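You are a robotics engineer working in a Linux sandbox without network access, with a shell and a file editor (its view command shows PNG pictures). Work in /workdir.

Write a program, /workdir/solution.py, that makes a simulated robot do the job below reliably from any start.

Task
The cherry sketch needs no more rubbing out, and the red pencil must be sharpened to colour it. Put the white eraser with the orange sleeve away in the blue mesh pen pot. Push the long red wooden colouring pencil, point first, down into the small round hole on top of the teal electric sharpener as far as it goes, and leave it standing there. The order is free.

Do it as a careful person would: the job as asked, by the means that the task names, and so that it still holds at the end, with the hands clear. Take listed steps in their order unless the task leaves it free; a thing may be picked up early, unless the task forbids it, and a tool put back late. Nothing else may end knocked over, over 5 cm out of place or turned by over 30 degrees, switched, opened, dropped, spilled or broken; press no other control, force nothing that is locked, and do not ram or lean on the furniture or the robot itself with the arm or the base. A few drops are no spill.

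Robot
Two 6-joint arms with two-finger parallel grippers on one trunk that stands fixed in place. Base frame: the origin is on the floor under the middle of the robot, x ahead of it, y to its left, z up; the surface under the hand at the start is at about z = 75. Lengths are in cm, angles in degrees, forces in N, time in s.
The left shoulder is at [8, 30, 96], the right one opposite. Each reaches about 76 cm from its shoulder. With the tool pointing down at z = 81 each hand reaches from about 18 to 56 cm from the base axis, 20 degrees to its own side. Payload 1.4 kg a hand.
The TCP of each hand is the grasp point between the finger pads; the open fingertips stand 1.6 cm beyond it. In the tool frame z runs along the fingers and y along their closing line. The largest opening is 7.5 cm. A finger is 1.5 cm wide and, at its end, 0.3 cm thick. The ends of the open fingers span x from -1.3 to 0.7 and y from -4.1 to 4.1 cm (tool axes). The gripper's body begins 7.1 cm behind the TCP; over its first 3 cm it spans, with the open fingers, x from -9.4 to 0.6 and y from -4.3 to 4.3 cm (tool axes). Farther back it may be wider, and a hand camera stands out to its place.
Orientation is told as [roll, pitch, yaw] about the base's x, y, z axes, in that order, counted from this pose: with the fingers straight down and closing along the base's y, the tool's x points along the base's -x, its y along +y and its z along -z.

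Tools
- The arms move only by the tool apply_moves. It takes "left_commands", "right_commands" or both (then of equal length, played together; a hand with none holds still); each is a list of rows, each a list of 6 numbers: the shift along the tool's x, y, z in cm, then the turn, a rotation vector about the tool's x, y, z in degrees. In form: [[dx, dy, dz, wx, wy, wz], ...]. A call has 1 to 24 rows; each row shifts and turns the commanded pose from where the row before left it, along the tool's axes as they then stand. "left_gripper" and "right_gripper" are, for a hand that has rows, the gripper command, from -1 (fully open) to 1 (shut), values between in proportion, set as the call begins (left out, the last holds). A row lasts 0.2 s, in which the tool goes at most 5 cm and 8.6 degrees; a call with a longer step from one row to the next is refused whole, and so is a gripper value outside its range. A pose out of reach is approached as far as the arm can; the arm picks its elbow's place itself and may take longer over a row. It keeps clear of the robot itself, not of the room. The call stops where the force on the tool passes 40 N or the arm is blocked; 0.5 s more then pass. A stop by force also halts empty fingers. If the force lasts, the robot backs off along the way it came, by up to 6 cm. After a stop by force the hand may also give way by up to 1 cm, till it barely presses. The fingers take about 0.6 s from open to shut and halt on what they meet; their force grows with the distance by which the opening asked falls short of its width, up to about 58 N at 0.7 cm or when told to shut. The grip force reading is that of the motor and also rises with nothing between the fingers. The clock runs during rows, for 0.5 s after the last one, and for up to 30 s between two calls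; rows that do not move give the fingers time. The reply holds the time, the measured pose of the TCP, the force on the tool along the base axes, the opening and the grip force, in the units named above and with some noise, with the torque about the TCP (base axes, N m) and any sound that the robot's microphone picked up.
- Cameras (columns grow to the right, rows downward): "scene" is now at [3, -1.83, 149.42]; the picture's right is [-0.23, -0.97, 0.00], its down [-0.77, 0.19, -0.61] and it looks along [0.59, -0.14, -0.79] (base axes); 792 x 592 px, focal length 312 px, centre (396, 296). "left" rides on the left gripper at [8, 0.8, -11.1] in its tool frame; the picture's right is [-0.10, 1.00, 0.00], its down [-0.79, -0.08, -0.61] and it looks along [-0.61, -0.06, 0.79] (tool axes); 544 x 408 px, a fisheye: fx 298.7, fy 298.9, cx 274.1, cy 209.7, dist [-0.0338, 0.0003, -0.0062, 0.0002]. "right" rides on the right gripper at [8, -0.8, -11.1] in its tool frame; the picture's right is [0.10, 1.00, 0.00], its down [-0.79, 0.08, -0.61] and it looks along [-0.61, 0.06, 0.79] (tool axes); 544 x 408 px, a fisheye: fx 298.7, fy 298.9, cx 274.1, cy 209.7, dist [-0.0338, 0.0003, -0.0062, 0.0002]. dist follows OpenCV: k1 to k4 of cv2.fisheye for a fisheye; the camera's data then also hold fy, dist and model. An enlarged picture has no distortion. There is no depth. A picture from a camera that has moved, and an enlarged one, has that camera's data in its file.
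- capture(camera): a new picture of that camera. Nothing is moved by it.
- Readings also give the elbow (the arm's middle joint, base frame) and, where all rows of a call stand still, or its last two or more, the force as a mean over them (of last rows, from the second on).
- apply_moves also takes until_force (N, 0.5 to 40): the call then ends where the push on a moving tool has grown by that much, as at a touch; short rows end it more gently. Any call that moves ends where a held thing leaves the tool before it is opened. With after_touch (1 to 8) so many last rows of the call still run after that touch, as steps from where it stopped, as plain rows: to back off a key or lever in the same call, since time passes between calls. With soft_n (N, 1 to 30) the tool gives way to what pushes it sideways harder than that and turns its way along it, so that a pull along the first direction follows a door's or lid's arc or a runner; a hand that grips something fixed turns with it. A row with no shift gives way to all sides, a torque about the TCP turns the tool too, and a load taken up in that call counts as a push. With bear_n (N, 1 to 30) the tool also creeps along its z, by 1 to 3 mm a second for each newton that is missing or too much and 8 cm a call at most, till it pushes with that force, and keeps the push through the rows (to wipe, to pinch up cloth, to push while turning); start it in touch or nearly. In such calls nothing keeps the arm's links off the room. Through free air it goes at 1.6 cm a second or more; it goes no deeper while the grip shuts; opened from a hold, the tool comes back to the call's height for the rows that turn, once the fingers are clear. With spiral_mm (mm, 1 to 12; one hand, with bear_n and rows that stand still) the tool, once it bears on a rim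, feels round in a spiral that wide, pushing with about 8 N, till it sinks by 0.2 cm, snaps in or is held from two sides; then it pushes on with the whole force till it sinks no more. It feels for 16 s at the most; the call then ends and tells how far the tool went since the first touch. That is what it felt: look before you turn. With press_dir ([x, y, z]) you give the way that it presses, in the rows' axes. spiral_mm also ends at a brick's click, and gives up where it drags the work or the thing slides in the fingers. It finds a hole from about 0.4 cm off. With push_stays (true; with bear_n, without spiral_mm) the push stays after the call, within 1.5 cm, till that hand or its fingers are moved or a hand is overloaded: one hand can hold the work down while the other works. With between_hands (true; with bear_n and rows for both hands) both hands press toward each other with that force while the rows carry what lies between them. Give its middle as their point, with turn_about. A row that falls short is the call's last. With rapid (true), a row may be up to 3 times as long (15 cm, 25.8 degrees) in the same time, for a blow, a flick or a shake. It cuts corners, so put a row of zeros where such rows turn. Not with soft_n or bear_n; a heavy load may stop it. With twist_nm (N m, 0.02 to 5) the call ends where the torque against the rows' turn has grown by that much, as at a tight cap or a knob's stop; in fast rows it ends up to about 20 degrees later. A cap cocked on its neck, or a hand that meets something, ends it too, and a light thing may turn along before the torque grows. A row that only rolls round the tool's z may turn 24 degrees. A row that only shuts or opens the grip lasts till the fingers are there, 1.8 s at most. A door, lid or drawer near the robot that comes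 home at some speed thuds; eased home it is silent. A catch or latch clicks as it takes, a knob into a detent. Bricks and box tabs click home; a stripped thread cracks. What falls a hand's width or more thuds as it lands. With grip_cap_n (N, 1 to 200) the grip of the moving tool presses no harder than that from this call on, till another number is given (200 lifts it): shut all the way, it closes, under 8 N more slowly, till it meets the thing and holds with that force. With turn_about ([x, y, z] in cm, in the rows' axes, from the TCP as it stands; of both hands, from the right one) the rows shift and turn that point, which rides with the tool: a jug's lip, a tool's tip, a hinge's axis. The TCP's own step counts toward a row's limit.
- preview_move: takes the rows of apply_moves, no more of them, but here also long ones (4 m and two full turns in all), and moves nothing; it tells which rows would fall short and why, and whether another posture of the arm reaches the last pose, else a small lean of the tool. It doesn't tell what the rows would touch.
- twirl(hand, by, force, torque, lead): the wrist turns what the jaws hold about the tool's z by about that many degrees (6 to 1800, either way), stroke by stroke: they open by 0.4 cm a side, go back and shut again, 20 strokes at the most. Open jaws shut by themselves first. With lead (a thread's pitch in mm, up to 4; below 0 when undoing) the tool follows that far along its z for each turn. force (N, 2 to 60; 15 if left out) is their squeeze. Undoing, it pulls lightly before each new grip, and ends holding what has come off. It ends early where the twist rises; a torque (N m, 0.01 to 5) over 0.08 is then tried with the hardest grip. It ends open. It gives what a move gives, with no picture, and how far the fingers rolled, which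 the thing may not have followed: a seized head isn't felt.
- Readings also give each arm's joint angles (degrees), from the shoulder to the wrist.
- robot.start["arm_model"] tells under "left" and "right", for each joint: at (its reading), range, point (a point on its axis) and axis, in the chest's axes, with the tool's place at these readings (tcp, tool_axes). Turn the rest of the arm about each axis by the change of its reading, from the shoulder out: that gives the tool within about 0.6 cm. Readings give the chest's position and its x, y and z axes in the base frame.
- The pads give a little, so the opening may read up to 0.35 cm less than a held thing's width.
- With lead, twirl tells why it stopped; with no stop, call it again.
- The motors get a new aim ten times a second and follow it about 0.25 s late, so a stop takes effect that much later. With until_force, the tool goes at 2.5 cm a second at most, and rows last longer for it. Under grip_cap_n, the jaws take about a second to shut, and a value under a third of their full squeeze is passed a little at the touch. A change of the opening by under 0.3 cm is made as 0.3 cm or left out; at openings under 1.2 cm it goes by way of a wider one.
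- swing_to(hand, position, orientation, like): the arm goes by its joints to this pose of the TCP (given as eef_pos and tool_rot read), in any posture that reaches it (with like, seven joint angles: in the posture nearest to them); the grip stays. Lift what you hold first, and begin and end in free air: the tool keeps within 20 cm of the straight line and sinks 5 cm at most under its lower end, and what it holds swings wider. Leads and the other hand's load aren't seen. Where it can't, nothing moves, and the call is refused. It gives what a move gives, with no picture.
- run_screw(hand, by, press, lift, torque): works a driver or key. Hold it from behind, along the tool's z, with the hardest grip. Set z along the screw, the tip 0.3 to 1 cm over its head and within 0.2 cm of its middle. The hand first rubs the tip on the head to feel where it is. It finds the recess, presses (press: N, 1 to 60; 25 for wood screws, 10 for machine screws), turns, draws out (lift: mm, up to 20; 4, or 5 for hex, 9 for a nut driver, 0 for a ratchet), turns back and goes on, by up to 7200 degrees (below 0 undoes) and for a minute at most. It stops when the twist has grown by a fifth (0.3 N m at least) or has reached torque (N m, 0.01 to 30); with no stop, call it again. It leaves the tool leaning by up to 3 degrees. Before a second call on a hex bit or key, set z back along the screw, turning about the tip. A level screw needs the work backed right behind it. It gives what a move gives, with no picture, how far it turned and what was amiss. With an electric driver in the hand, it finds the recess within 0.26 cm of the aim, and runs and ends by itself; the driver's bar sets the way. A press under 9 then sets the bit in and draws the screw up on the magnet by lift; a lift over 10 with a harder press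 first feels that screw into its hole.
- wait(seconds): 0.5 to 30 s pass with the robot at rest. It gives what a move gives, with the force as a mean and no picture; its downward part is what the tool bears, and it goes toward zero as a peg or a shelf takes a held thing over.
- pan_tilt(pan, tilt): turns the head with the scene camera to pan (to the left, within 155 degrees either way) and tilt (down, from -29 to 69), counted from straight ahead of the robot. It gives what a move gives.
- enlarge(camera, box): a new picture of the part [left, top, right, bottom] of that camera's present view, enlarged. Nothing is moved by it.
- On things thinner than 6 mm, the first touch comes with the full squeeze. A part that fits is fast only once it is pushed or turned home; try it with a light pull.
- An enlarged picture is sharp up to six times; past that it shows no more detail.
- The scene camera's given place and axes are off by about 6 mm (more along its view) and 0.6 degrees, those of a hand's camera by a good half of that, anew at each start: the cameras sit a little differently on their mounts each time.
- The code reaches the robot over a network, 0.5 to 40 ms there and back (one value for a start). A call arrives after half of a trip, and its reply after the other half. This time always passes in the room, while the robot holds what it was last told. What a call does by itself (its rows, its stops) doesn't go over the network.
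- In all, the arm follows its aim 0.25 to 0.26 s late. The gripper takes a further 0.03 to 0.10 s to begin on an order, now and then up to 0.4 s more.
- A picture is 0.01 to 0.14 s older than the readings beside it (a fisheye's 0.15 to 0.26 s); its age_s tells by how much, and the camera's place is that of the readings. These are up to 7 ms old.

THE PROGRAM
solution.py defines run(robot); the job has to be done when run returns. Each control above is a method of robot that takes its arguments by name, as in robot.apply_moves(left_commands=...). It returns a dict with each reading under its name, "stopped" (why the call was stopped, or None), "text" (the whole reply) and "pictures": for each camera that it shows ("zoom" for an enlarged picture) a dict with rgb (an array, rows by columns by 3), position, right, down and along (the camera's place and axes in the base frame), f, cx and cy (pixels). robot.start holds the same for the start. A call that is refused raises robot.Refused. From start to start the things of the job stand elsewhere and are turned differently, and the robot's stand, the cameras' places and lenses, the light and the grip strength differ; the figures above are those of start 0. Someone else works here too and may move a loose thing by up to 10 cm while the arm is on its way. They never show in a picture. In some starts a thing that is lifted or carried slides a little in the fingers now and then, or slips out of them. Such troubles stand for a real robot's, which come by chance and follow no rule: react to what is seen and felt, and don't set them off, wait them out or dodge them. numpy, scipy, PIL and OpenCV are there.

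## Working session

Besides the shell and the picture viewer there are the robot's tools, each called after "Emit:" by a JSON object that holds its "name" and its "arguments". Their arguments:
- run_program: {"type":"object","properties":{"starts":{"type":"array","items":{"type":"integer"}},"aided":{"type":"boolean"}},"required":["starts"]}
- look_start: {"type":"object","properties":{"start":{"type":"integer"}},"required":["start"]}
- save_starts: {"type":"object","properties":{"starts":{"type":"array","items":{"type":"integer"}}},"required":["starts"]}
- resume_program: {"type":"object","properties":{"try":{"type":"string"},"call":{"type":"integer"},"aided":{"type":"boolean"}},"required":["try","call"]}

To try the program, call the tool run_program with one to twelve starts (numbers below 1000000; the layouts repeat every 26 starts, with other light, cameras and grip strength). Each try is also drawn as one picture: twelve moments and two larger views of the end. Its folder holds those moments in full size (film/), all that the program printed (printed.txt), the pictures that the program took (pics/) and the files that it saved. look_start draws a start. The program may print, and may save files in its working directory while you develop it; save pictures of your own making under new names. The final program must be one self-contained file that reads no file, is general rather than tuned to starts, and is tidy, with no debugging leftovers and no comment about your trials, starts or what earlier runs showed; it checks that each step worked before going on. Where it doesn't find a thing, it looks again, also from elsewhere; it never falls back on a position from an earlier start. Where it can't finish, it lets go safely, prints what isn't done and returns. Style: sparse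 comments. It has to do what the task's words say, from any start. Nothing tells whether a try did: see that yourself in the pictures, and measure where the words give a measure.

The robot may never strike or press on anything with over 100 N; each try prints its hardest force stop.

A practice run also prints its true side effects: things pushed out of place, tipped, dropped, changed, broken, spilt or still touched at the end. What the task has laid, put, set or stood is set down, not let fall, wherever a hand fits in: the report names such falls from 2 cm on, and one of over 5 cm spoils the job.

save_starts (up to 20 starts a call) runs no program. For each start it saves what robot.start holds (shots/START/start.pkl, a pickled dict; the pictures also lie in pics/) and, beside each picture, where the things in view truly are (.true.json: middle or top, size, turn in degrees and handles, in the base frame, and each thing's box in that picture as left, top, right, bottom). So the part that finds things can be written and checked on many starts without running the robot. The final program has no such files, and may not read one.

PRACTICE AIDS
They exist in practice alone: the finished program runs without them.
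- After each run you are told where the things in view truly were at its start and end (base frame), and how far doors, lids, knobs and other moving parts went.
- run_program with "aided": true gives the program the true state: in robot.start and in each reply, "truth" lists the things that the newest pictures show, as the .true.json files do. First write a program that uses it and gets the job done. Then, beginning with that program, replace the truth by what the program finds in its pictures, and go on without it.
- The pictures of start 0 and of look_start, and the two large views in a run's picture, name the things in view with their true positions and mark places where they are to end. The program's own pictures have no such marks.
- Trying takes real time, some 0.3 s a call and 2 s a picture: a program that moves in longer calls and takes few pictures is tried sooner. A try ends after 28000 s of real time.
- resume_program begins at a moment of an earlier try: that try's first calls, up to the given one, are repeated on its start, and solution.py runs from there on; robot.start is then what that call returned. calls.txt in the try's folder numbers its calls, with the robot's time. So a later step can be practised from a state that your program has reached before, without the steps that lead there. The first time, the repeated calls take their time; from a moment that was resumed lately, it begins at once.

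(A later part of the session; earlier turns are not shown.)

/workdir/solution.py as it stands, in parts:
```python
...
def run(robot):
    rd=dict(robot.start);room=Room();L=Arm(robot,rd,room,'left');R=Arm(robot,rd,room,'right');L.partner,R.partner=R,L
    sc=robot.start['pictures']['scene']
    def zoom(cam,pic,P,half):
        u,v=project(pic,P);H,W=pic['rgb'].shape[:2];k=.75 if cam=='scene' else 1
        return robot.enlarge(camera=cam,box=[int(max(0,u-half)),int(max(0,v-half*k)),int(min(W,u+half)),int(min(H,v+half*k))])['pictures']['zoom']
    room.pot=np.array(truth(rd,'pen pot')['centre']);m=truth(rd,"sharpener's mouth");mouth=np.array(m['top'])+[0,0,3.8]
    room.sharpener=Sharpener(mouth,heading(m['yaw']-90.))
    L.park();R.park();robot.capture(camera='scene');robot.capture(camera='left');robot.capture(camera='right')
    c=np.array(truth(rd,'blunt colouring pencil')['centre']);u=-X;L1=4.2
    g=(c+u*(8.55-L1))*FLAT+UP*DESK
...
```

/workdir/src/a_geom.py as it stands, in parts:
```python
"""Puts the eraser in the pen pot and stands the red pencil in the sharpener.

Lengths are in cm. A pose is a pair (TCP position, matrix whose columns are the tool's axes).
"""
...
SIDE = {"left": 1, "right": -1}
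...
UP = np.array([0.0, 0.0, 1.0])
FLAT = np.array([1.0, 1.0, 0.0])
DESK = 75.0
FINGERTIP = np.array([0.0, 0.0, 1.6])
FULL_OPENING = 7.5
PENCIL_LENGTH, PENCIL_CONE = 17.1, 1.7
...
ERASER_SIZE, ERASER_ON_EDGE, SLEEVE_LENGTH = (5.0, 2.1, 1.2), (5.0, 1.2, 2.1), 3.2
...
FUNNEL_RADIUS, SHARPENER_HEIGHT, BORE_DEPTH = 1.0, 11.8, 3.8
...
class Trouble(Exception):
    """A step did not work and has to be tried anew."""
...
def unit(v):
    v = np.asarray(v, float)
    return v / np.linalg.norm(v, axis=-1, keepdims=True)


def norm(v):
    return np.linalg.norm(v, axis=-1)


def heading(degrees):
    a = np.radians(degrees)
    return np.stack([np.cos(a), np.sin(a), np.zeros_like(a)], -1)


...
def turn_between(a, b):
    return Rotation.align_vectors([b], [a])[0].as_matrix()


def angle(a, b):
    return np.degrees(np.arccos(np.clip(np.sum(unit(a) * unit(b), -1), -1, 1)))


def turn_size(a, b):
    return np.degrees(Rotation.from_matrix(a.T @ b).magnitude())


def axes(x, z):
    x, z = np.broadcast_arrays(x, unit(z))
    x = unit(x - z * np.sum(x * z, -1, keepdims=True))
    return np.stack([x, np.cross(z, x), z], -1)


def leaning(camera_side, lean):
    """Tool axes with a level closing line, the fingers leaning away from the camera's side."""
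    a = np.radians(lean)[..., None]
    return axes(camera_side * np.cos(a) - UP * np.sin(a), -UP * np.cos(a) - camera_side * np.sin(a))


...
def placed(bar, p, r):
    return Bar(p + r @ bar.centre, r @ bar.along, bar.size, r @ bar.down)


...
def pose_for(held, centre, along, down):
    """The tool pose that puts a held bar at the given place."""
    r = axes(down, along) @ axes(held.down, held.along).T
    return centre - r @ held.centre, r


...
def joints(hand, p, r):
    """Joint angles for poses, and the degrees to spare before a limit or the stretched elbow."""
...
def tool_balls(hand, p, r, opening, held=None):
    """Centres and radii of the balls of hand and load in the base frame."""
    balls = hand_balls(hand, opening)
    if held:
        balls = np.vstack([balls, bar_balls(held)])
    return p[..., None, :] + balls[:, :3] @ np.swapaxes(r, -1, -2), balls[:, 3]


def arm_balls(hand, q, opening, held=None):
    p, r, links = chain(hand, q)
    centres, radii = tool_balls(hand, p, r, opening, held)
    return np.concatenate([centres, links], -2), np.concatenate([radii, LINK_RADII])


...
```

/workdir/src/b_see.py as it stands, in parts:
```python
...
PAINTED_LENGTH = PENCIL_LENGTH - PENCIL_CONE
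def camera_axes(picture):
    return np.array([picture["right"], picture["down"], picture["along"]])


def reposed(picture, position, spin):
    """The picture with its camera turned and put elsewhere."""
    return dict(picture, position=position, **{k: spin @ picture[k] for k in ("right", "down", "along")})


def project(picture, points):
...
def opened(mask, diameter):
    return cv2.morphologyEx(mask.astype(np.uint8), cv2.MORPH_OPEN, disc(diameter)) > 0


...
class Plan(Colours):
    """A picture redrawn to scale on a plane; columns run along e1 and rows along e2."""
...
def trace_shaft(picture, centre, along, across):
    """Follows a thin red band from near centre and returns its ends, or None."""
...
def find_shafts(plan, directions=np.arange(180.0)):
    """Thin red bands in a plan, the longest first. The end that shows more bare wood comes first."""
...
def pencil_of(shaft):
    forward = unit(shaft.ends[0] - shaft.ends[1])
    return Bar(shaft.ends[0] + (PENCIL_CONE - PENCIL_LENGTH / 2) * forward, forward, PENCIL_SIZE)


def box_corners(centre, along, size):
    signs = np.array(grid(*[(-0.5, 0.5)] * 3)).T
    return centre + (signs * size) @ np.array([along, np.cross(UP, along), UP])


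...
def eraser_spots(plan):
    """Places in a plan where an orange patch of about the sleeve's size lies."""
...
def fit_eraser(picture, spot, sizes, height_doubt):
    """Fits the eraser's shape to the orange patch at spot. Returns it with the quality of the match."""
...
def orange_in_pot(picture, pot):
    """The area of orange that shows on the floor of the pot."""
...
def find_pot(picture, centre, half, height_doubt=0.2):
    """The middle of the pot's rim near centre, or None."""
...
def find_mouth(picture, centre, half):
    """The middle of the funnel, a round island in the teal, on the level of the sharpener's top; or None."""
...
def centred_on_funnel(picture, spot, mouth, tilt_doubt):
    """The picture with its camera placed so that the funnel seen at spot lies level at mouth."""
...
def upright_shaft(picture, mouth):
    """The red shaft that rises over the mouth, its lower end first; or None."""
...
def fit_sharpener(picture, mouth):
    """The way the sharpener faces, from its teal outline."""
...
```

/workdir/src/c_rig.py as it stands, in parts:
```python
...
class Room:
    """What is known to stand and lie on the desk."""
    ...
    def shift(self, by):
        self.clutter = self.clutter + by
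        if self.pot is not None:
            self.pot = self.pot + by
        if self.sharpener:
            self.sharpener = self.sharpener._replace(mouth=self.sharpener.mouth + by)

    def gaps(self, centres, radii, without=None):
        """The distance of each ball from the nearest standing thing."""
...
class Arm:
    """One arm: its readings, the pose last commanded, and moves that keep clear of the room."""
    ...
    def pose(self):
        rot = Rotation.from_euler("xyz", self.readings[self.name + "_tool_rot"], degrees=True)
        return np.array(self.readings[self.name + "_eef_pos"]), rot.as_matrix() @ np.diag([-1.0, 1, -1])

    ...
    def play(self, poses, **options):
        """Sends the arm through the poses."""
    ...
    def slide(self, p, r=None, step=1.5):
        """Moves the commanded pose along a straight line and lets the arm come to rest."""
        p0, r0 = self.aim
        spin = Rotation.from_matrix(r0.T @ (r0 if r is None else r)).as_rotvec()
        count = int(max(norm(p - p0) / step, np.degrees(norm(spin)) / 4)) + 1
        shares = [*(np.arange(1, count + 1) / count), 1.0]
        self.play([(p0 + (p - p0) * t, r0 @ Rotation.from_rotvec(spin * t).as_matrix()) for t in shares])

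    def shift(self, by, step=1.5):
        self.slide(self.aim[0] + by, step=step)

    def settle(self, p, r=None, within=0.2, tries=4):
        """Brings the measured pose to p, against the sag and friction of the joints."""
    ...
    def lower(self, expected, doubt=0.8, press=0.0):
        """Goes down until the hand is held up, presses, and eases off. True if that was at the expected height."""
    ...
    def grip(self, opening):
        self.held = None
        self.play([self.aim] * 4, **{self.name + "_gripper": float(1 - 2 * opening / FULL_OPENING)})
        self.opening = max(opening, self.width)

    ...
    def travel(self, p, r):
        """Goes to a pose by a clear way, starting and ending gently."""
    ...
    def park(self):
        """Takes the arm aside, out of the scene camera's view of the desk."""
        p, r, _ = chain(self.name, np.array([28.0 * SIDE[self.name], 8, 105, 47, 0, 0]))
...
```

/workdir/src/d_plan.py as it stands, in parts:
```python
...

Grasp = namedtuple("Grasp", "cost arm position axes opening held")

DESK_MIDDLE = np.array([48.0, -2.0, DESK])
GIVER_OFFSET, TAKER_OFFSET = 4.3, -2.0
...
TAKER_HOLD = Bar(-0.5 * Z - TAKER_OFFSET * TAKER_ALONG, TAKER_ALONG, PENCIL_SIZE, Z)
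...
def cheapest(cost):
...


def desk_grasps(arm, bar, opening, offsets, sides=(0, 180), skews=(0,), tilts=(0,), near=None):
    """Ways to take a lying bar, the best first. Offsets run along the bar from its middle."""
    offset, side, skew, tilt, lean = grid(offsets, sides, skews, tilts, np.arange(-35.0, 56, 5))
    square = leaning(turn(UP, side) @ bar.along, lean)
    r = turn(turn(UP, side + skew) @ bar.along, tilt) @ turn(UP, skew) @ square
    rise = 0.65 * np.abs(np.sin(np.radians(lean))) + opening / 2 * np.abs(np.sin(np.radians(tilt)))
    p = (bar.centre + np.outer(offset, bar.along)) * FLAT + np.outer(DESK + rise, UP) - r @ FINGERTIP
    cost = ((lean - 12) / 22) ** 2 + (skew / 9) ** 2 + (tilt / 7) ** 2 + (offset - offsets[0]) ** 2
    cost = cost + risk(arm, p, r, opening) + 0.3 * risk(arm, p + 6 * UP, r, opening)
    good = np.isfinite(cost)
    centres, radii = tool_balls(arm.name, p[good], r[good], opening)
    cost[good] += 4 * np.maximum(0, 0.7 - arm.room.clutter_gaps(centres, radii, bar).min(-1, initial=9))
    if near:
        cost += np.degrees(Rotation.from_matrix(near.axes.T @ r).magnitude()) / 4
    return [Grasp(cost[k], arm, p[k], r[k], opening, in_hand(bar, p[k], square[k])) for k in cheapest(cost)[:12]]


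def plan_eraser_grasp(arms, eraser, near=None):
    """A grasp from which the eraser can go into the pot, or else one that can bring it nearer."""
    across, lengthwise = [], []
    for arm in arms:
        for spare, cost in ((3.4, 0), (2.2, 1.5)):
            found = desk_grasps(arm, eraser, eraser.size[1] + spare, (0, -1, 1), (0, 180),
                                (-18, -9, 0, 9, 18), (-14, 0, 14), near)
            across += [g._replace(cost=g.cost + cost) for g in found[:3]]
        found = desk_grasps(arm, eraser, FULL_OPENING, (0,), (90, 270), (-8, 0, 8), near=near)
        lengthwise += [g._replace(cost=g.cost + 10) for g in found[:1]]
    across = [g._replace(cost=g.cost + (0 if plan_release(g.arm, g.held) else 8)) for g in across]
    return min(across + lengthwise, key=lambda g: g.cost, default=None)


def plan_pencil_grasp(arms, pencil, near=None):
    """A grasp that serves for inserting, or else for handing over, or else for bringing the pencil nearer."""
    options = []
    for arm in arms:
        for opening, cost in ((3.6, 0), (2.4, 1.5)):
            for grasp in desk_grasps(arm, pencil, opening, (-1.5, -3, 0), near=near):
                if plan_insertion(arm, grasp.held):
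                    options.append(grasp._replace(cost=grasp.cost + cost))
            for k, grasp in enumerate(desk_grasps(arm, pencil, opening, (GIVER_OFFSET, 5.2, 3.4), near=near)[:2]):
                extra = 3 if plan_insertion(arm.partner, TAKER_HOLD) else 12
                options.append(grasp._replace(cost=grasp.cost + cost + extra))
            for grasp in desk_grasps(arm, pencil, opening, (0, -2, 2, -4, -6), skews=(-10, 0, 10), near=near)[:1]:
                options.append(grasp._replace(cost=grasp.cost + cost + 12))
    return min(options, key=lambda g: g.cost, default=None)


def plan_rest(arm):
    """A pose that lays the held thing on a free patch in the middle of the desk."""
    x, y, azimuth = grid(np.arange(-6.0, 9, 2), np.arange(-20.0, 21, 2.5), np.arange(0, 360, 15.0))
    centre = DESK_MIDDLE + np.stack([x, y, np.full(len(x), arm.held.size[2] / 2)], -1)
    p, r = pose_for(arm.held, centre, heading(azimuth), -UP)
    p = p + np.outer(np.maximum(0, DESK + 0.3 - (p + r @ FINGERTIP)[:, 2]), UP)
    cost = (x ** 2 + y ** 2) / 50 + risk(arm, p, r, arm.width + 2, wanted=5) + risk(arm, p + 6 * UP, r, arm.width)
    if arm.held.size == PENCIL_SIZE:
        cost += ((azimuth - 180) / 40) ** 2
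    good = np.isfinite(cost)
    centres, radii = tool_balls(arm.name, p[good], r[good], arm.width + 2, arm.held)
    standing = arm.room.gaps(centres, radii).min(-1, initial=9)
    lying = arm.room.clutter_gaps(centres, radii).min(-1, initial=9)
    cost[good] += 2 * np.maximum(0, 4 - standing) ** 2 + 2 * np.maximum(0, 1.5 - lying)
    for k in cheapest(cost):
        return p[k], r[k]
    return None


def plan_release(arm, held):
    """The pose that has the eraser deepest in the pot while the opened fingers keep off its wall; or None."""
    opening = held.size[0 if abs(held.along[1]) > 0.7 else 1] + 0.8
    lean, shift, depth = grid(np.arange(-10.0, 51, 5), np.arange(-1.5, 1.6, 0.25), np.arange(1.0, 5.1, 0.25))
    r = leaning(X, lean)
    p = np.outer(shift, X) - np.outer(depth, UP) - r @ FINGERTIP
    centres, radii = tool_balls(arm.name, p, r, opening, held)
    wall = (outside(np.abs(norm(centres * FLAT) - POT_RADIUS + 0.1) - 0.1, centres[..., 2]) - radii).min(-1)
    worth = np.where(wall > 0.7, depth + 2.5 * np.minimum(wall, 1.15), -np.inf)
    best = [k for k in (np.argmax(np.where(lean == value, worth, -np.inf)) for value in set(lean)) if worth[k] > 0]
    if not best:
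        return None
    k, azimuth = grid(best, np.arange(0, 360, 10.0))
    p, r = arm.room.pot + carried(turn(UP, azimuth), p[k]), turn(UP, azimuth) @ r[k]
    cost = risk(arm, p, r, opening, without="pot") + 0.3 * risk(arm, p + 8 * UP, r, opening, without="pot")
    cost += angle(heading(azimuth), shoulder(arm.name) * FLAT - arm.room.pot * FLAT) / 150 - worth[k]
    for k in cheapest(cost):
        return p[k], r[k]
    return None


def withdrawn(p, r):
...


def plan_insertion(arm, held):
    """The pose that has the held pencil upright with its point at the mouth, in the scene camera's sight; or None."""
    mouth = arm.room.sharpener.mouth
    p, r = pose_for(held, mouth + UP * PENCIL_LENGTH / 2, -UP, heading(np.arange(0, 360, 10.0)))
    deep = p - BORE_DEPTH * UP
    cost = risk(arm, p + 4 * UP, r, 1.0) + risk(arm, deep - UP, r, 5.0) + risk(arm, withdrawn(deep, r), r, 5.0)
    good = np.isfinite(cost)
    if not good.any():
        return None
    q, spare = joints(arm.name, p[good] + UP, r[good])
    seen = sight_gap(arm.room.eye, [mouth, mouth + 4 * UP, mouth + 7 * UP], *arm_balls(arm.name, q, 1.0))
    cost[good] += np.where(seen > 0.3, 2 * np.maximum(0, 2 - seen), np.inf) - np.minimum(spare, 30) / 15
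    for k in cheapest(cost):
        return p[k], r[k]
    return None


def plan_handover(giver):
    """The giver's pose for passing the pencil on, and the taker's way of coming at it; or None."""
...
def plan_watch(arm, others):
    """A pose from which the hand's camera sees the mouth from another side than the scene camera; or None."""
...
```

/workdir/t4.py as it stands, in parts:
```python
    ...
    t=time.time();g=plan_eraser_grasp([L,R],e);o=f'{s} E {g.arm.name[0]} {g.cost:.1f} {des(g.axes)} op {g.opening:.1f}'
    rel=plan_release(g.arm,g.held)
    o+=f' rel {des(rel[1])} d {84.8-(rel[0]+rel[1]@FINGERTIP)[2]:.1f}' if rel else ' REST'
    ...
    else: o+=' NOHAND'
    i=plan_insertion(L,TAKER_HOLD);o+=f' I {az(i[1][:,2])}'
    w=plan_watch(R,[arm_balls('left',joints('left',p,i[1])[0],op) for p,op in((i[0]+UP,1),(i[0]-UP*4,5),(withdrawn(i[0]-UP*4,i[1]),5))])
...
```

```bash
cd /workdir && python3 - <<'E'
d=open('src/d_plan.py').read()
d=d.replace('''Grasp = namedtuple("Grasp", "cost arm position axes opening held")
''','''Goal = namedtuple("Goal", "cost position axes")
Grasp = namedtuple("Grasp", "cost position axes arm opening held")
''')
d=d.replace("Grasp(cost[k], arm, p[k], r[k], opening,","Grasp(cost[k], p[k], r[k], arm, opening,")
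d=d.replace('''    for k in cheapest(cost):
        return p[k], r[k]
    return None
''','''    return best_goal(cost, p, r)
''')
d=d.replace('''def desk_grasps(''','''def best_goal(cost, p, r):
    k = np.argmin(cost)
    return Goal(cost[k], p[k], r[k]) if np.isfinite(cost[k]) else None


def cost_of(goal, otherwise):
    return min(goal.cost, otherwise) if goal else otherwise


def desk_grasps(''')
d=d.replace("g.cost + (0 if plan_release(g.arm, g.held) else 8)","g.cost + cost_of(plan_release(g.arm, g.held), 8)")
d=d.replace("/ 150 - worth[k]","/ 150 + (7 - worth[k])")
d=d.replace('''                if plan_insertion(arm, grasp.held):
                    options.append(grasp._replace(cost=grasp.cost + cost))
            for k, grasp in enumerate(desk_grasps(arm, pencil, opening, (GIVER_OFFSET, 5.2, 3.4), near=near)[:2]):
                extra = 3 if plan_insertion(arm.partner, TAKER_HOLD) else 12
                options.append(grasp._replace(cost=grasp.cost + cost + extra))
''','''                options.append(grasp._replace(cost=grasp.cost + cost + cost_of(plan_insertion(arm, grasp.held), 15)))
            for grasp in desk_grasps(arm, pencil, opening, (GIVER_OFFSET, 5.2, 3.4), near=near)[:1]:
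                later = 2 + cost_of(plan_insertion(arm.partner, TAKER_HOLD), 13)
                options.append(grasp._replace(cost=grasp.cost + cost + later))
''')
d=d.replace("options.append(grasp._replace(cost=grasp.cost + cost + 12))","options.append(grasp._replace(cost=grasp.cost + cost + 15))")
d=d.replace("- np.minimum(spare, 30) / 15","+ np.maximum(0, 30 - spare) / 15")
open('src/d_plan.py','w').write(d)
t=open('t4.py').read()
t=t.replace("rel=plan_release(g.arm,g.held)","rel=plan_release(g.arm,g.held);rel=rel and rel[1:]").replace("i=plan_insertion(L,TAKER_HOLD);","i=plan_insertion(L,TAKER_HOLD);o+=f' ic {i.cost:.1f}';i=i[1:];")
open('t4.py','w').write(t)
E
cat > src/e_job.py <<'E'


# ---------------------------------------------------------------- the job

WORK_MIDDLE, WORK_HALF = np.array([56.0, -6.0, DESK]), (25, 42)
ATTEMPTS = 8
CAMERA_ERROR = 3.2


def look_for_pot(picture, centre, half, _room):
    return find_pot(picture, centre, half)


def look_for_sharpener(picture, centre, half, _room):
    mouth = find_mouth(picture, centre, half)
    return None if mouth is None else fit_sharpener(picture, mouth)


class Job:
    def __init__(self, robot):
        self.robot = robot
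        self.readings = dict(robot.start)
        self.room = Room()
        self.arms = [Arm(robot, self.readings, self.room, name) for name in SIDE]
        self.arms[0].partner, self.arms[1].partner = self.arms[::-1]
        self.mounts = {}
        for arm in self.arms:
            picture, (p, r) = robot.start["pictures"][arm.name], arm.pose
            self.mounts[arm.name] = reposed(picture, r.T @ (picture["position"] - p), r.T)
        self.scene = None
        self.overview = None

    # ------------------------------------------------------------ looking

    def capture(self, camera):
        return self.robot.capture(camera=camera)["pictures"][camera]

    def close_up(self, arm, centre, size):
        """An enlarged picture of a box, by the arm's camera or, without an arm, by the scene camera."""
        view = self.scene
        if arm:
            mount, (p, r) = self.mounts[arm.name], arm.pose
            view = reposed(mount, p + r @ mount["position"], r)
        uv = project(view, box_corners(centre, X, size))
        limit = np.array(view["rgb"].shape[1::-1])
        low, high = np.clip([uv.min(0), uv.max(0)], 0, limit)
        if (high - low).min() < 8:
            raise Trouble("the place is out of the camera's view")
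        box = [int(v) for v in (*low, *high)]
        return self.robot.enlarge(camera=arm.name if arm else "scene", box=box)["pictures"]["zoom"]

    def views(self):
        """Pictures of the desk with the region each covers: one overall, then closer, then from the hands."""
        yield self.overview, WORK_MIDDLE, WORK_HALF
        for y in (-2, 22, -26, 44, -48):
            centre = np.array([54.0, y, DESK])
            yield self.close_up(None, centre + 4 * UP, (50, 40, 10)), centre, (27, 22)
        for arm in self.arms:
            for x, y, azimuth, lean in ((42, 12, 150, 15), (50, 4, 110, 35), (50, 32, 190, 20), (52, 24, 250, 15)):
                if self.room.pencil_stands and SIDE[arm.name] * self.room.sharpener.mouth[1] > 0:
                    break
                place = np.array([x, y * SIDE[arm.name], DESK + 19])
                arm.travel(place, leaning(heading(azimuth * float(SIDE[arm.name])), lean))
                yield self.capture(arm.name), place * FLAT + DESK * UP, (24, 24)
            arm.park()

    def search(self, name, finder):
        for picture, centre, half in self.views():
            found = finder(picture, centre, half)
            log('search', name, centre, found)  #DBG
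            if found is not None:
                for arm in self.arms:
                    arm.park()
                return found
        raise Trouble("the %s was not found" % name)

    def sharpener_in(self, picture, centre, half):
        mouth = find_mouth(picture, centre, half)
        return None if mouth is None else fit_sharpener(picture, mouth)

    def eraser_in(self, picture, centre, half):
        """The eraser, lying on the desk within this picture; or None."""
        for spot in eraser_spots(Plan(picture, centre + 0.6 * UP, half, 0.1))[:4]:
            closer = self.close_up(None, spot, (10, 10, 2)) if np.allclose(picture["position"], self.room.eye) else picture
            eraser, quality = fit_eraser(closer, spot, [ERASER_SIZE, ERASER_ON_EDGE], 0.6)
            log('  eraser?', spot, eraser, quality)  #DBG
            if quality > 0.72:
                return eraser
        return None

    def pencil_in(self, picture, centre, half):
        """The red pencil, lying on the desk within this picture with its point in sight; or None."""
        for shaft in find_shafts(Plan(picture, centre + 0.4 * UP, half, 0.1))[:3]:
            if shaft.seen > 5 and np.allclose(picture["position"], self.room.eye):
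                middle, along = shaft.ends.mean(0), unit(shaft.ends[0] - shaft.ends[1])
                closer = self.close_up(None, middle, (*(12 + 14 * np.abs(along[:2])), 1))
                shaft = trace_shaft(closer, middle, along, np.cross(UP, along))
            log('  pencil?', shaft)  #DBG
            if shaft and shaft.seen > 8 and 0.5 < shaft.width < 0.98 and shaft.wood[0] > max(0.35, shaft.wood[1] + 0.25):
                return pencil_of(shaft)
        return None

    def survey(self):
        """Puts down whatever is held, clears the view and finds the things that stand on the desk."""
        for arm in self.arms:
            if arm.held and arm.width > 0.3:
                self.lay_down(arm)
            arm.held = None
            if arm.height < DESK + SHARPENER_HEIGHT + 5:
                arm.shift(6 * UP)
        for arm in self.arms:
            arm.park()
        if self.scene is None:
            self.robot.pan_tilt(pan=-5, tilt=54)
            self.scene = self.capture("scene")
            self.room.eye = self.scene["position"]
        self.overview = self.close_up(None, WORK_MIDDLE + 4 * UP, (2 * WORK_HALF[0], 2 * WORK_HALF[1], 8))
        desk = Plan(self.overview, WORK_MIDDLE + 0.6 * UP, WORK_HALF, 0.15)
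        low = opened(~(desk.yellow | desk.white | desk.blue | desk.teal), 0.75 / desk.cell)
        self.room.clutter = desk.points[::2, ::2][low[::2, ::2]]
        if not self.room.pencil_stands:
            self.room.sharpener = self.search("sharpener", self.sharpener_in)
        self.room.pot = self.search("pen pot", find_pot)

    def sight_eraser(self, arm, eraser):
        picture = self.capture(arm.name)
        for spot in eraser_spots(Plan(picture, eraser.centre, (6.5, 6.5), 0.08))[:2]:
            seen, quality = fit_eraser(picture, spot, [eraser.size], 1.0)
            log('  sight eraser', seen, quality)  #DBG
            if quality > 0.65:
                return seen._replace(centre=seen.centre * FLAT + UP * (DESK + seen.size[2] / 2))
        raise Trouble("the eraser is no longer where it was")

    def sight_pencil(self, arm, pencil):
        picture = self.capture(arm.name)
        plan = Plan(picture, pencil.centre, (11, 5), 0.06, pencil.along, np.cross(UP, pencil.along))
        for shaft in find_shafts(plan, np.arange(-25.0, 26)):
            log('  sight pencil', shaft)  #DBG
            if shaft.seen < 4 or not 0.5 < shaft.width < 1.0:
                continue
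            order = np.argsort(-shaft.ends @ pencil.along)
            shaft = shaft._replace(ends=shaft.ends[order], wood=shaft.wood[order])
            seen = pencil_of(shaft)
            if shaft.wood[0] > 0.35 or norm(shaft.ends[0] - shaft.ends[1]) > PAINTED_LENGTH - 1:
                return seen
            return seen._replace(centre=seen.centre + seen.along * ((pencil.centre - seen.centre) @ seen.along))
        raise Trouble("the pencil is no longer where it was")

    def sight_offered(self, taker, pencil):
        """The pencil in the other hand as the taker sees it. It can only have moved in the plane of the pads."""
        p, r = taker.partner.pose
        picture = self.capture(taker.name)
        pads = pencil.centre + pencil.along * ((p - pencil.centre) @ pencil.along)
        plan = Plan(picture, pads - 6.5 * pencil.along, (5.5, 8), 0.06, pencil.along, unit(np.cross(r[:, 1], pencil.along)))
        for shaft in find_shafts(plan, np.arange(-45.0, 46)):
            blunt, front = sorted(shaft.ends, key=lambda end: end @ pencil.along)
            along = unit(front - blunt)
            log('  sight offered', shaft, norm(np.cross(pads - blunt, along)), (pads - blunt) @ along)  #DBG
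            if shaft.seen > 4 and 0.5 < shaft.width < 1.05 and norm(np.cross(pads - blunt, along)) < 2.2:
                return pencil._replace(centre=blunt + along * PENCIL_LENGTH / 2, along=along)
        raise Trouble("the pencil does not show in the other hand")

    def sight_upright(self, watcher):
        """Both ends of the red shaft over the mouth, from the scene camera's and the watcher's views together."""
        mouth, pictures, shafts = self.room.sharpener.mouth, [], []
        for arm, tilt_doubt in ((None, 0.5), (watcher, 4.0)):
            picture = self.close_up(arm, mouth + 6 * UP, (7, 7, 18))
            spot = find_mouth(picture, mouth, (7, 7))
            if spot is None:
                raise Trouble("the sharpener's mouth is not in sight")
            pictures.append(centred_on_funnel(picture, spot, mouth, tilt_doubt))
            shafts.append(upright_shaft(pictures[-1], mouth))
            log('  upright', spot, picture['position'], pictures[-1]['position'], turn_size(camera_axes(picture).T, camera_axes(pictures[-1]).T), shafts[-1])  #DBG
            if shafts[-1] is None:
                raise Trouble("the pencil does not show over the sharpener")
        eye, camera = (picture["position"] for picture in pictures)
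        normal = np.cross(*(shafts[0].ends - eye))
        rays = shafts[1].ends - camera
        return camera + rays * (((eye - camera) @ normal) / (rays @ normal))[:, None], shafts[1].wood

    # ------------------------------------------------------------ picking up and putting down

    def pick_up(self, name, thing, plan, sight):
        """Takes a lying thing from the desk and returns the arm that holds it."""
        grasp = plan(self.arms, thing)
        if grasp is None:
            raise Trouble("the %s is out of reach" % name)
        arm = grasp.arm
        arm.grip(grasp.opening)
        height = 6.0
        while height < 16 and self.room.gaps(*tool_balls(arm.name, grasp.position + UP * height, grasp.axes,
                                                         grasp.opening)).min() < CAMERA_ERROR:
            height += 1.0
        for look in range(5):
            log('grasp', arm.name, grasp.cost, grasp.position, angle(grasp.axes[:, 2], -UP), grasp.opening, height)  #DBG
            arm.travel(grasp.position + UP * height, grasp.axes)
            arm.settle(grasp.position + UP * height, within=0.6)
            seen = sight(arm, thing)
            error = (seen.centre - thing.centre) * FLAT
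            if norm(error) > CAMERA_ERROR or abs(seen.along @ thing.along) < 0.9:
                raise Trouble("the %s has been moved" % name)
            self.room.shift(error)
            thing, grasp, last = seen, plan([arm], seen, grasp), grasp
            if grasp is None:
                raise Trouble("the %s is out of reach" % name)
            if grasp.opening != last.opening:
                arm.grip(grasp.opening)
            if height < 3.5 and norm(grasp.position - last.position) < 1.2 and turn_size(grasp.axes, last.axes) < 12:
                break
            height = 3.0
        arm.slide(arm.aim[0] + (grasp.position - arm.pose[0]) * FLAT - UP, grasp.axes)
        arm.settle(grasp.position * FLAT + UP * arm.height, within=0.25, tries=2)
        if not arm.lower(grasp.position[2]):
            raise Trouble("the fingers came down on something")
        arm.grip(0)
        expected = thing.size[0 if abs(grasp.held.along[1]) > 0.7 else 1]
        if not max(0.3, expected - 0.7) < arm.width < expected + 0.3:
            arm.grip(grasp.opening)
            raise Trouble("the fingers missed the %s" % name)
        arm.held = grasp.held
        arm.shift(4.5 * UP, 1.0)
        return arm

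    def lay_down(self, arm):
        goal = plan_rest(arm)
        if goal:
            arm.travel(goal.position + 4 * UP, goal.axes)
        arm.lower(goal.position[2] if goal else DESK + 1.5, 1.5)
        arm.grip(min(arm.width + 2, FULL_OPENING))
        arm.shift(6 * UP, 1.0)

    # ------------------------------------------------------------ the eraser

    def eraser_in_pot(self, arm=None):
        picture = self.close_up(arm, self.room.pot - 5 * UP, (10, 10, 11))
        area = orange_in_pot(picture, self.room.pot)
        log('orange in pot', area)  #DBG
        return area > 0.6

    def stow_eraser(self):
        if self.eraser_in_pot():
            return True
        arm = self.pick_up("eraser", self.search("eraser", self.eraser_in), plan_eraser_grasp, self.sight_eraser)
        goal = plan_release(arm, arm.held)
        if goal is None:
            return False
        for look in range(4):
            above = goal.position[2] - (goal.position + goal.axes @ FINGERTIP)[2] + self.room.pot[2] + 2.5
            arm.travel(goal.position * FLAT + UP * above, goal.axes)
            arm.settle(goal.position * FLAT + UP * above, within=0.3)
            pot = find_pot(self.capture(arm.name), self.room.pot, (7, 7), 0.8)
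            log('pot', self.room.pot, pot, goal)  #DBG
            if pot is None:
                self.room.pot = self.relocate_pot(arm)
            else:
                error, self.room.pot = norm((pot - self.room.pot) * FLAT), pot
            goal = plan_release(arm, arm.held)
            if goal is None:
                raise Trouble("the pen pot is out of reach")
            if pot is not None and error < 0.6 and turn_size(goal.axes, arm.aim[1]) < 15:
                break
        else:
            raise Trouble("the hand did not come to rest over the pen pot")
        arm.slide(arm.aim[0] + (goal.position - arm.pose[0]) * FLAT - UP, goal.axes)
        lag = arm.lag
        while arm.height > goal.position[2] + 0.3:
            drift = (goal.position - arm.pose[0]) * FLAT
            arm.shift(0.7 * drift - UP * min(1.3, arm.height - goal.position[2]), 0.7)
            if arm.lag > lag + 2.0:
                arm.shift(7 * UP, 1.0)
                raise Trouble("the hand met the pen pot")
        arm.grip(arm.width + 1.0)
        arm.play([arm.aim] * 2)
        arm.shift(8 * UP, 1.0)
        return self.eraser_in_pot(arm)

    def relocate_pot(self, arm):
        """Finds the pot anew with the scene camera while the arm waits beside the desk's middle."""
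        arm.shift(3 * UP)
        arm.park()
        pot = find_pot(self.close_up(None, self.room.pot - 4 * UP, (34, 34, 10)), self.room.pot, (16, 16))
        if pot is None:
            raise Trouble("the pen pot is no longer where it was")
        return pot

    # ------------------------------------------------------------ the pencil

    def hand_over(self, giver):
        """Passes the pencil to the other hand, which takes it near the blunt end and pointing along it."""
        taker = giver.partner
        found = plan_handover(giver)
        if found is None:
            raise Trouble("there is no room to hand the pencil over")
        p, r, side = found
        taker.grip(4.5)
        giver.travel(p, r)
        pencil = placed(giver.held, *giver.pose)
        p, r = pose_for(TAKER_HOLD, pencil.centre, pencil.along, side)
        taker.travel(p - 6.5 * r[:, 2], r)
        for back in (3.5, 0.0):
            pencil = self.sight_offered(taker, pencil)
            if not 2.0 < (giver.pose[0] - pencil.centre) @ pencil.along < 8.0:
                raise Trouble("the pencil has slid too far in the fingers")
            p, r = pose_for(TAKER_HOLD, pencil.centre, pencil.along, side)
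            if joints(taker.name, p, r)[1] < 0 or turn_size(r, taker.aim[1]) > 30:
                raise Trouble("the pencil has turned too far in the fingers")
            taker.slide(taker.aim[0] + p - back * r[:, 2] - taker.pose[0], r, 1.0)
            taker.settle(p - back * r[:, 2], within=0.25, tries=3)
        taker.grip(0)
        if not 0.3 < taker.width < 1.05:
            taker.grip(4.5)
            raise Trouble("the other hand missed the pencil")
        taker.held = TAKER_HOLD
        giver.grip(3.0)
        giver.shift(-5.5 * giver.aim[1][:, 2], 1.0)
        giver.park()
        return taker

    def align(self, arm, watcher):
        """Brings the pencil upright with its point just over the mouth. Returns how far over."""
        mouth = self.room.sharpener.mouth
        for look in range(8):
            (low, high), wood = self.sight_upright(watcher)
            if wood[0] < 0.2:
                raise Trouble("the pencil's point does not show")
            along = unit(low - high)
            point = low + PENCIL_CONE * along
            miss, tilt, gap = norm((point - mouth) * FLAT), angle(along, -UP), point[2] - mouth[2]
            log('align', point - mouth, along, tilt)  #DBG
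            if miss < 0.25 + 0.03 * look and tilt < 3 + 0.4 * look and 0.2 < gap < 1.8:
                return gap
            p, r = arm.pose
            spin = turn_between(along, -UP) if tilt > 2.5 else np.eye(3)
            p = mouth + UP * (1.0 if tilt < 10 and miss < 2.5 else 2.5) + spin @ (p - point)
            if joints(arm.name, p, spin @ r)[1] < 0:
                raise Trouble("the pencil has turned too far in the fingers")
            if gap < 0.3:
                arm.shift(UP * (2.0 - gap))
            arm.slide(arm.aim[0] + p - arm.pose[0], spin @ arm.aim[1], 1.0)
            arm.settle(p, within=0.12)
        raise Trouble("the pencil could not be brought over the mouth")

    def insert(self, arm, goal):
        watcher, mouth = arm.partner, self.room.sharpener.mouth
        arm.travel(goal.position + 4 * UP, goal.axes)
        deep = goal.position - BORE_DEPTH * UP
        stages = (goal.position + UP, deep, withdrawn(deep, goal.axes))
        watch = plan_watch(watcher, [arm_balls(arm.name, joints(arm.name, p, goal.axes)[0], 5.0) for p in stages])
        if watch is None:
            raise Trouble("there is no place to watch the sharpener from")
        watcher.grip(FULL_OPENING)
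        watcher.travel(*watch)
        gap = self.align(arm, watcher)
        bottom = arm.height - gap - BORE_DEPTH
        if not arm.lower(bottom, 1.0, press=3.0):
            arm.shift(7 * UP, 1.0)
            raise Trouble("the pencil did not go into the hole")
        arm.grip(5.0)
        self.room.pencil_stands = True
        arm.slide(withdrawn(*arm.aim), step=1.0)
        arm.park()
        (low, high), _ = self.sight_upright(watcher)
        log('stands', low - mouth, high - mouth)  #DBG
        return True

    def stand_pencil(self):
        pencil = self.search("pencil", self.pencil_in)
        arm = self.pick_up("pencil", pencil, plan_pencil_grasp, self.sight_pencil)
        direct = plan_insertion(arm, arm.held)
        passed = plan_insertion(arm.partner, TAKER_HOLD) if -arm.held.centre @ arm.held.along > 2.5 else None
        if cost_of(passed, np.inf) + 2 < cost_of(direct, np.inf):
            return self.insert(self.hand_over(arm), passed)
        return direct is not None and self.insert(arm, direct)

    # ------------------------------------------------------------ the whole

    def attempt(self, step):
        for _ in range(ATTEMPTS):
            try:
                self.survey()
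                if step():
                    return True
            except (Trouble, self.robot.Refused) as trouble:
                print("Trying again:", trouble)
                log("TROUBLE", trouble)  #DBG
        return False


def run(robot):
    job = Job(robot)
    eraser_done = job.attempt(job.stow_eraser)
    pencil_done = job.attempt(job.stand_pencil)
    job.survey()
    print(eraser_done, pencil_done)
E
python3 - <<'E'
s=open('/workdir/src/e_job.py').read()
i=s.index("def look_for_pot");j=s.index("class Job")
open('/workdir/src/e_job.py','w').write(s[:i]+s[j:])
E
cat > src/dbg.py <<'E'
import time as _t
_log=open('log.txt','w')
np.set_printoptions(precision=2,suppress=True,linewidth=400)
def log(*a): print(*[round(float(x),2) if isinstance(x,(float,np.floating)) else x for x in a],file=_log,flush=True)
def truth(readings,n):
    t=[t for t in readings.get('truth',[]) if t['name']==n];return t[0] if t else None
def trace(arm,reply,options):
    p,r=arm.pose;pc,rc=arm.aim
    extra=[l for l in reply['text'].split('\n') if not l.startswith(('left','right','chest','head pan','clock'))]
    o=''
    if arm.held:
        t=truth(reply,'blunt colouring pencil' if arm.held.size[0]>9 else 'eraser')
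        if t: o=f"true {t['centre']} {t['yaw']} {t['tilt']} inhand {r.T@(np.array(t['centre'])-p)-arm.held.centre}"
    log('     mv',arm.name[0],reply['clock'],'at',p,'err',p-pc,round(turn_size(r,rc),1),'F',reply[arm.name+'_force'],'w',arm.width,reply['stopped'] or '',extra or '',o)
E
cat > build.sh <<'E'
#!/bin/bash
cd /workdir
if [ "$1" = final ]; then cat src/a_geom.py src/b_see.py src/c_rig.py src/d_plan.py src/e_job.py | grep -v '#DBG' > solution.py
else cat src/a_geom.py src/b_see.py src/c_rig.py src/dbg.py src/d_plan.py src/e_job.py > solution.py; fi
python3 -c "import ast;ast.parse(open('solution.py').read())"; wc -l solution.py
E
chmod +x build.sh; ./build.sh; python3 t4.py | cut -c1-175 | awk 'NR==5||NR==8||NR==20||NR==22||NR==14||NR==17||NR==4'; sed -i 's/^ATTEMPTS = 8/ATTEMPTS = 3/' src/e_job.py; ./build.sh
```

```text
1370 solution.py
3 E r 2.0 [lean 20 cam 179] op 5.5 rel [lean 15 cam 180] d 3.8 0.5s | P l 5.4 [lean 45 cam 180] op 3.6 0.1s H [46. -5. 88.] 150 15 ic 0.5 I -60 W [lean 43 cam -88] 0.6s
4 E r 3.3 [lean 5 cam -43] op 5.5 rel [lean 20 cam -160] d 3.8 0.6s | P r 2.9 [lean 30 cam 180] op 3.6 0.1s H [51.  2. 85.] -150 30 ic 0.0 I -50 W [lean 51 cam -104] 1.1s
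7 E r 1.7 [lean 25 cam -171] op 5.5 rel [lean 15 cam -170] d 3.8 0.8s | P r 2.4 [lean 10 cam 180] op 3.6 0.2s H [51.  2. 85.] -150 30 ic 0.4 I -40 W [lean 51 cam -80] 1.4s
13 E r 9.1 [lean 47 cam 159] op 5.5 rel [lean 30 cam 170] d 2.5 0.5s | P r 2.4 [lean 20 cam 180] op 3.6 0.1s H [51. -5. 85.] -150 30 ic 0.1 I -40 W [lean 51 cam -88] 1.1s
16 E r 9.3 [lean 33 cam -128] op 5.5 rel [lean 35 cam -160] d 2.0 0.6s | P r 2.9 [lean 30 cam 180] op 3.6 0.1s H [51. -5. 85.] -120 30 ic 0.0 I -50 W [lean 51 cam -104] 1.0s
19 E r 1.4 [lean 10 cam 173] op 5.5 rel [lean 20 cam 180] d 3.8 0.6s | P r 2.0 [lean 10 cam 180] op 3.6 0.1s H [51. -5. 85.] -135 30 ic 0.0 I -60 W [lean 51 cam -96] 1.0s
21 E r 2.9 [lean 35 cam 150] op 5.5 rel [lean 15 cam -170] d 3.8 0.7s | P r 3.1 [lean 35 cam 180] op 3.6 0.1s H [46. -5. 85.] -150 15 ic 0.0 I -60 W [lean 51 cam -104] 0.9s
1370 solution.py
```

Emit:
{"name": "run_program", "arguments": {"starts": [40], "aided": true}}

```text
start 40: the program ran to its end; ended at 168 s after 136 calls; force stops 0; side effects: none; picture: runs/007_start40/film.png
truly, at the start (base frame, cm): eraser middle [54.2, -7.4, 75.6], turned -22.0 degrees; pen pot middle [47.0, -25.8, 79.9], turned -112.0 degrees; blunt colouring pencil middle [53.4, 3.0, 75.4], turned -90.0 degrees; sharpener's mouth top [51.0, 20.6, 83.0], turned 32.0 degrees; electric pencil sharpener middle [50.1, 22.1, 80.9], turned 32.0 degrees; shavings tray middle [51.7, 19.5, 77.7], turned 32.0 degrees; felt pen cap middle [71.1, -20.1, 75.6], turned -3.0 degrees; wine felt pen cap middle [72.5, -20.3, 75.6], turned 87.0 degrees; felt pen cap middle [73.9, -20.2, 75.6], turned -3.0 degrees; felt pen middle [71.4, -14.4, 75.6], turned -3.0 degrees; felt pen cap middle [75.2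, -20.1, 75.6], turned -3.0 degrees; wine felt pen middle [72.8, -14.5, 75.6], turned 87.0 degrees; felt pen cap middle [76.8, -20.3, 75.6], turned -3.0 degrees; felt pen middle [74.2, -14.4, 75.6], turned -3.0 degrees; pencil sketch of cherries middle [78.5, 23.5, 75.0], its own corners [[67.5, 30.1, 75.0], [68.5, 15.4, 75.0], [89.5, 16.9, 75.0], [88.5, 31.6, 75.0]], 100% lying open; lime felt pen cap middle [78.1, -20.4, 75.6], turned -4.0 degrees
truly, at the end (base frame, cm): eraser middle [45.8, -25.9, 76.0], turned 10.0 degrees; pen pot middle [46.5, -25.7, 79.9], turned -112.0 degrees; blunt colouring pencil middle [51.3, 20.1, 91.6], turned -53.0 degrees; sharpener's mouth top [51.0, 20.6, 83.0], turned 32.0 degrees; electric pencil sharpener middle [50.1, 22.1, 80.9], turned 32.0 degrees; shavings tray middle [51.7, 19.5, 77.7], turned 32.0 degrees
truly, parts that move: left table drawer slides from 0 (shut) to 320 (open) mm: 0 at the start, 0 to 0 on the way, 0 at the end
Trying again: the sharpener's mouth is not in sight
Trying again: the pencil was not found
Trying again: the pencil was not found
True False
```

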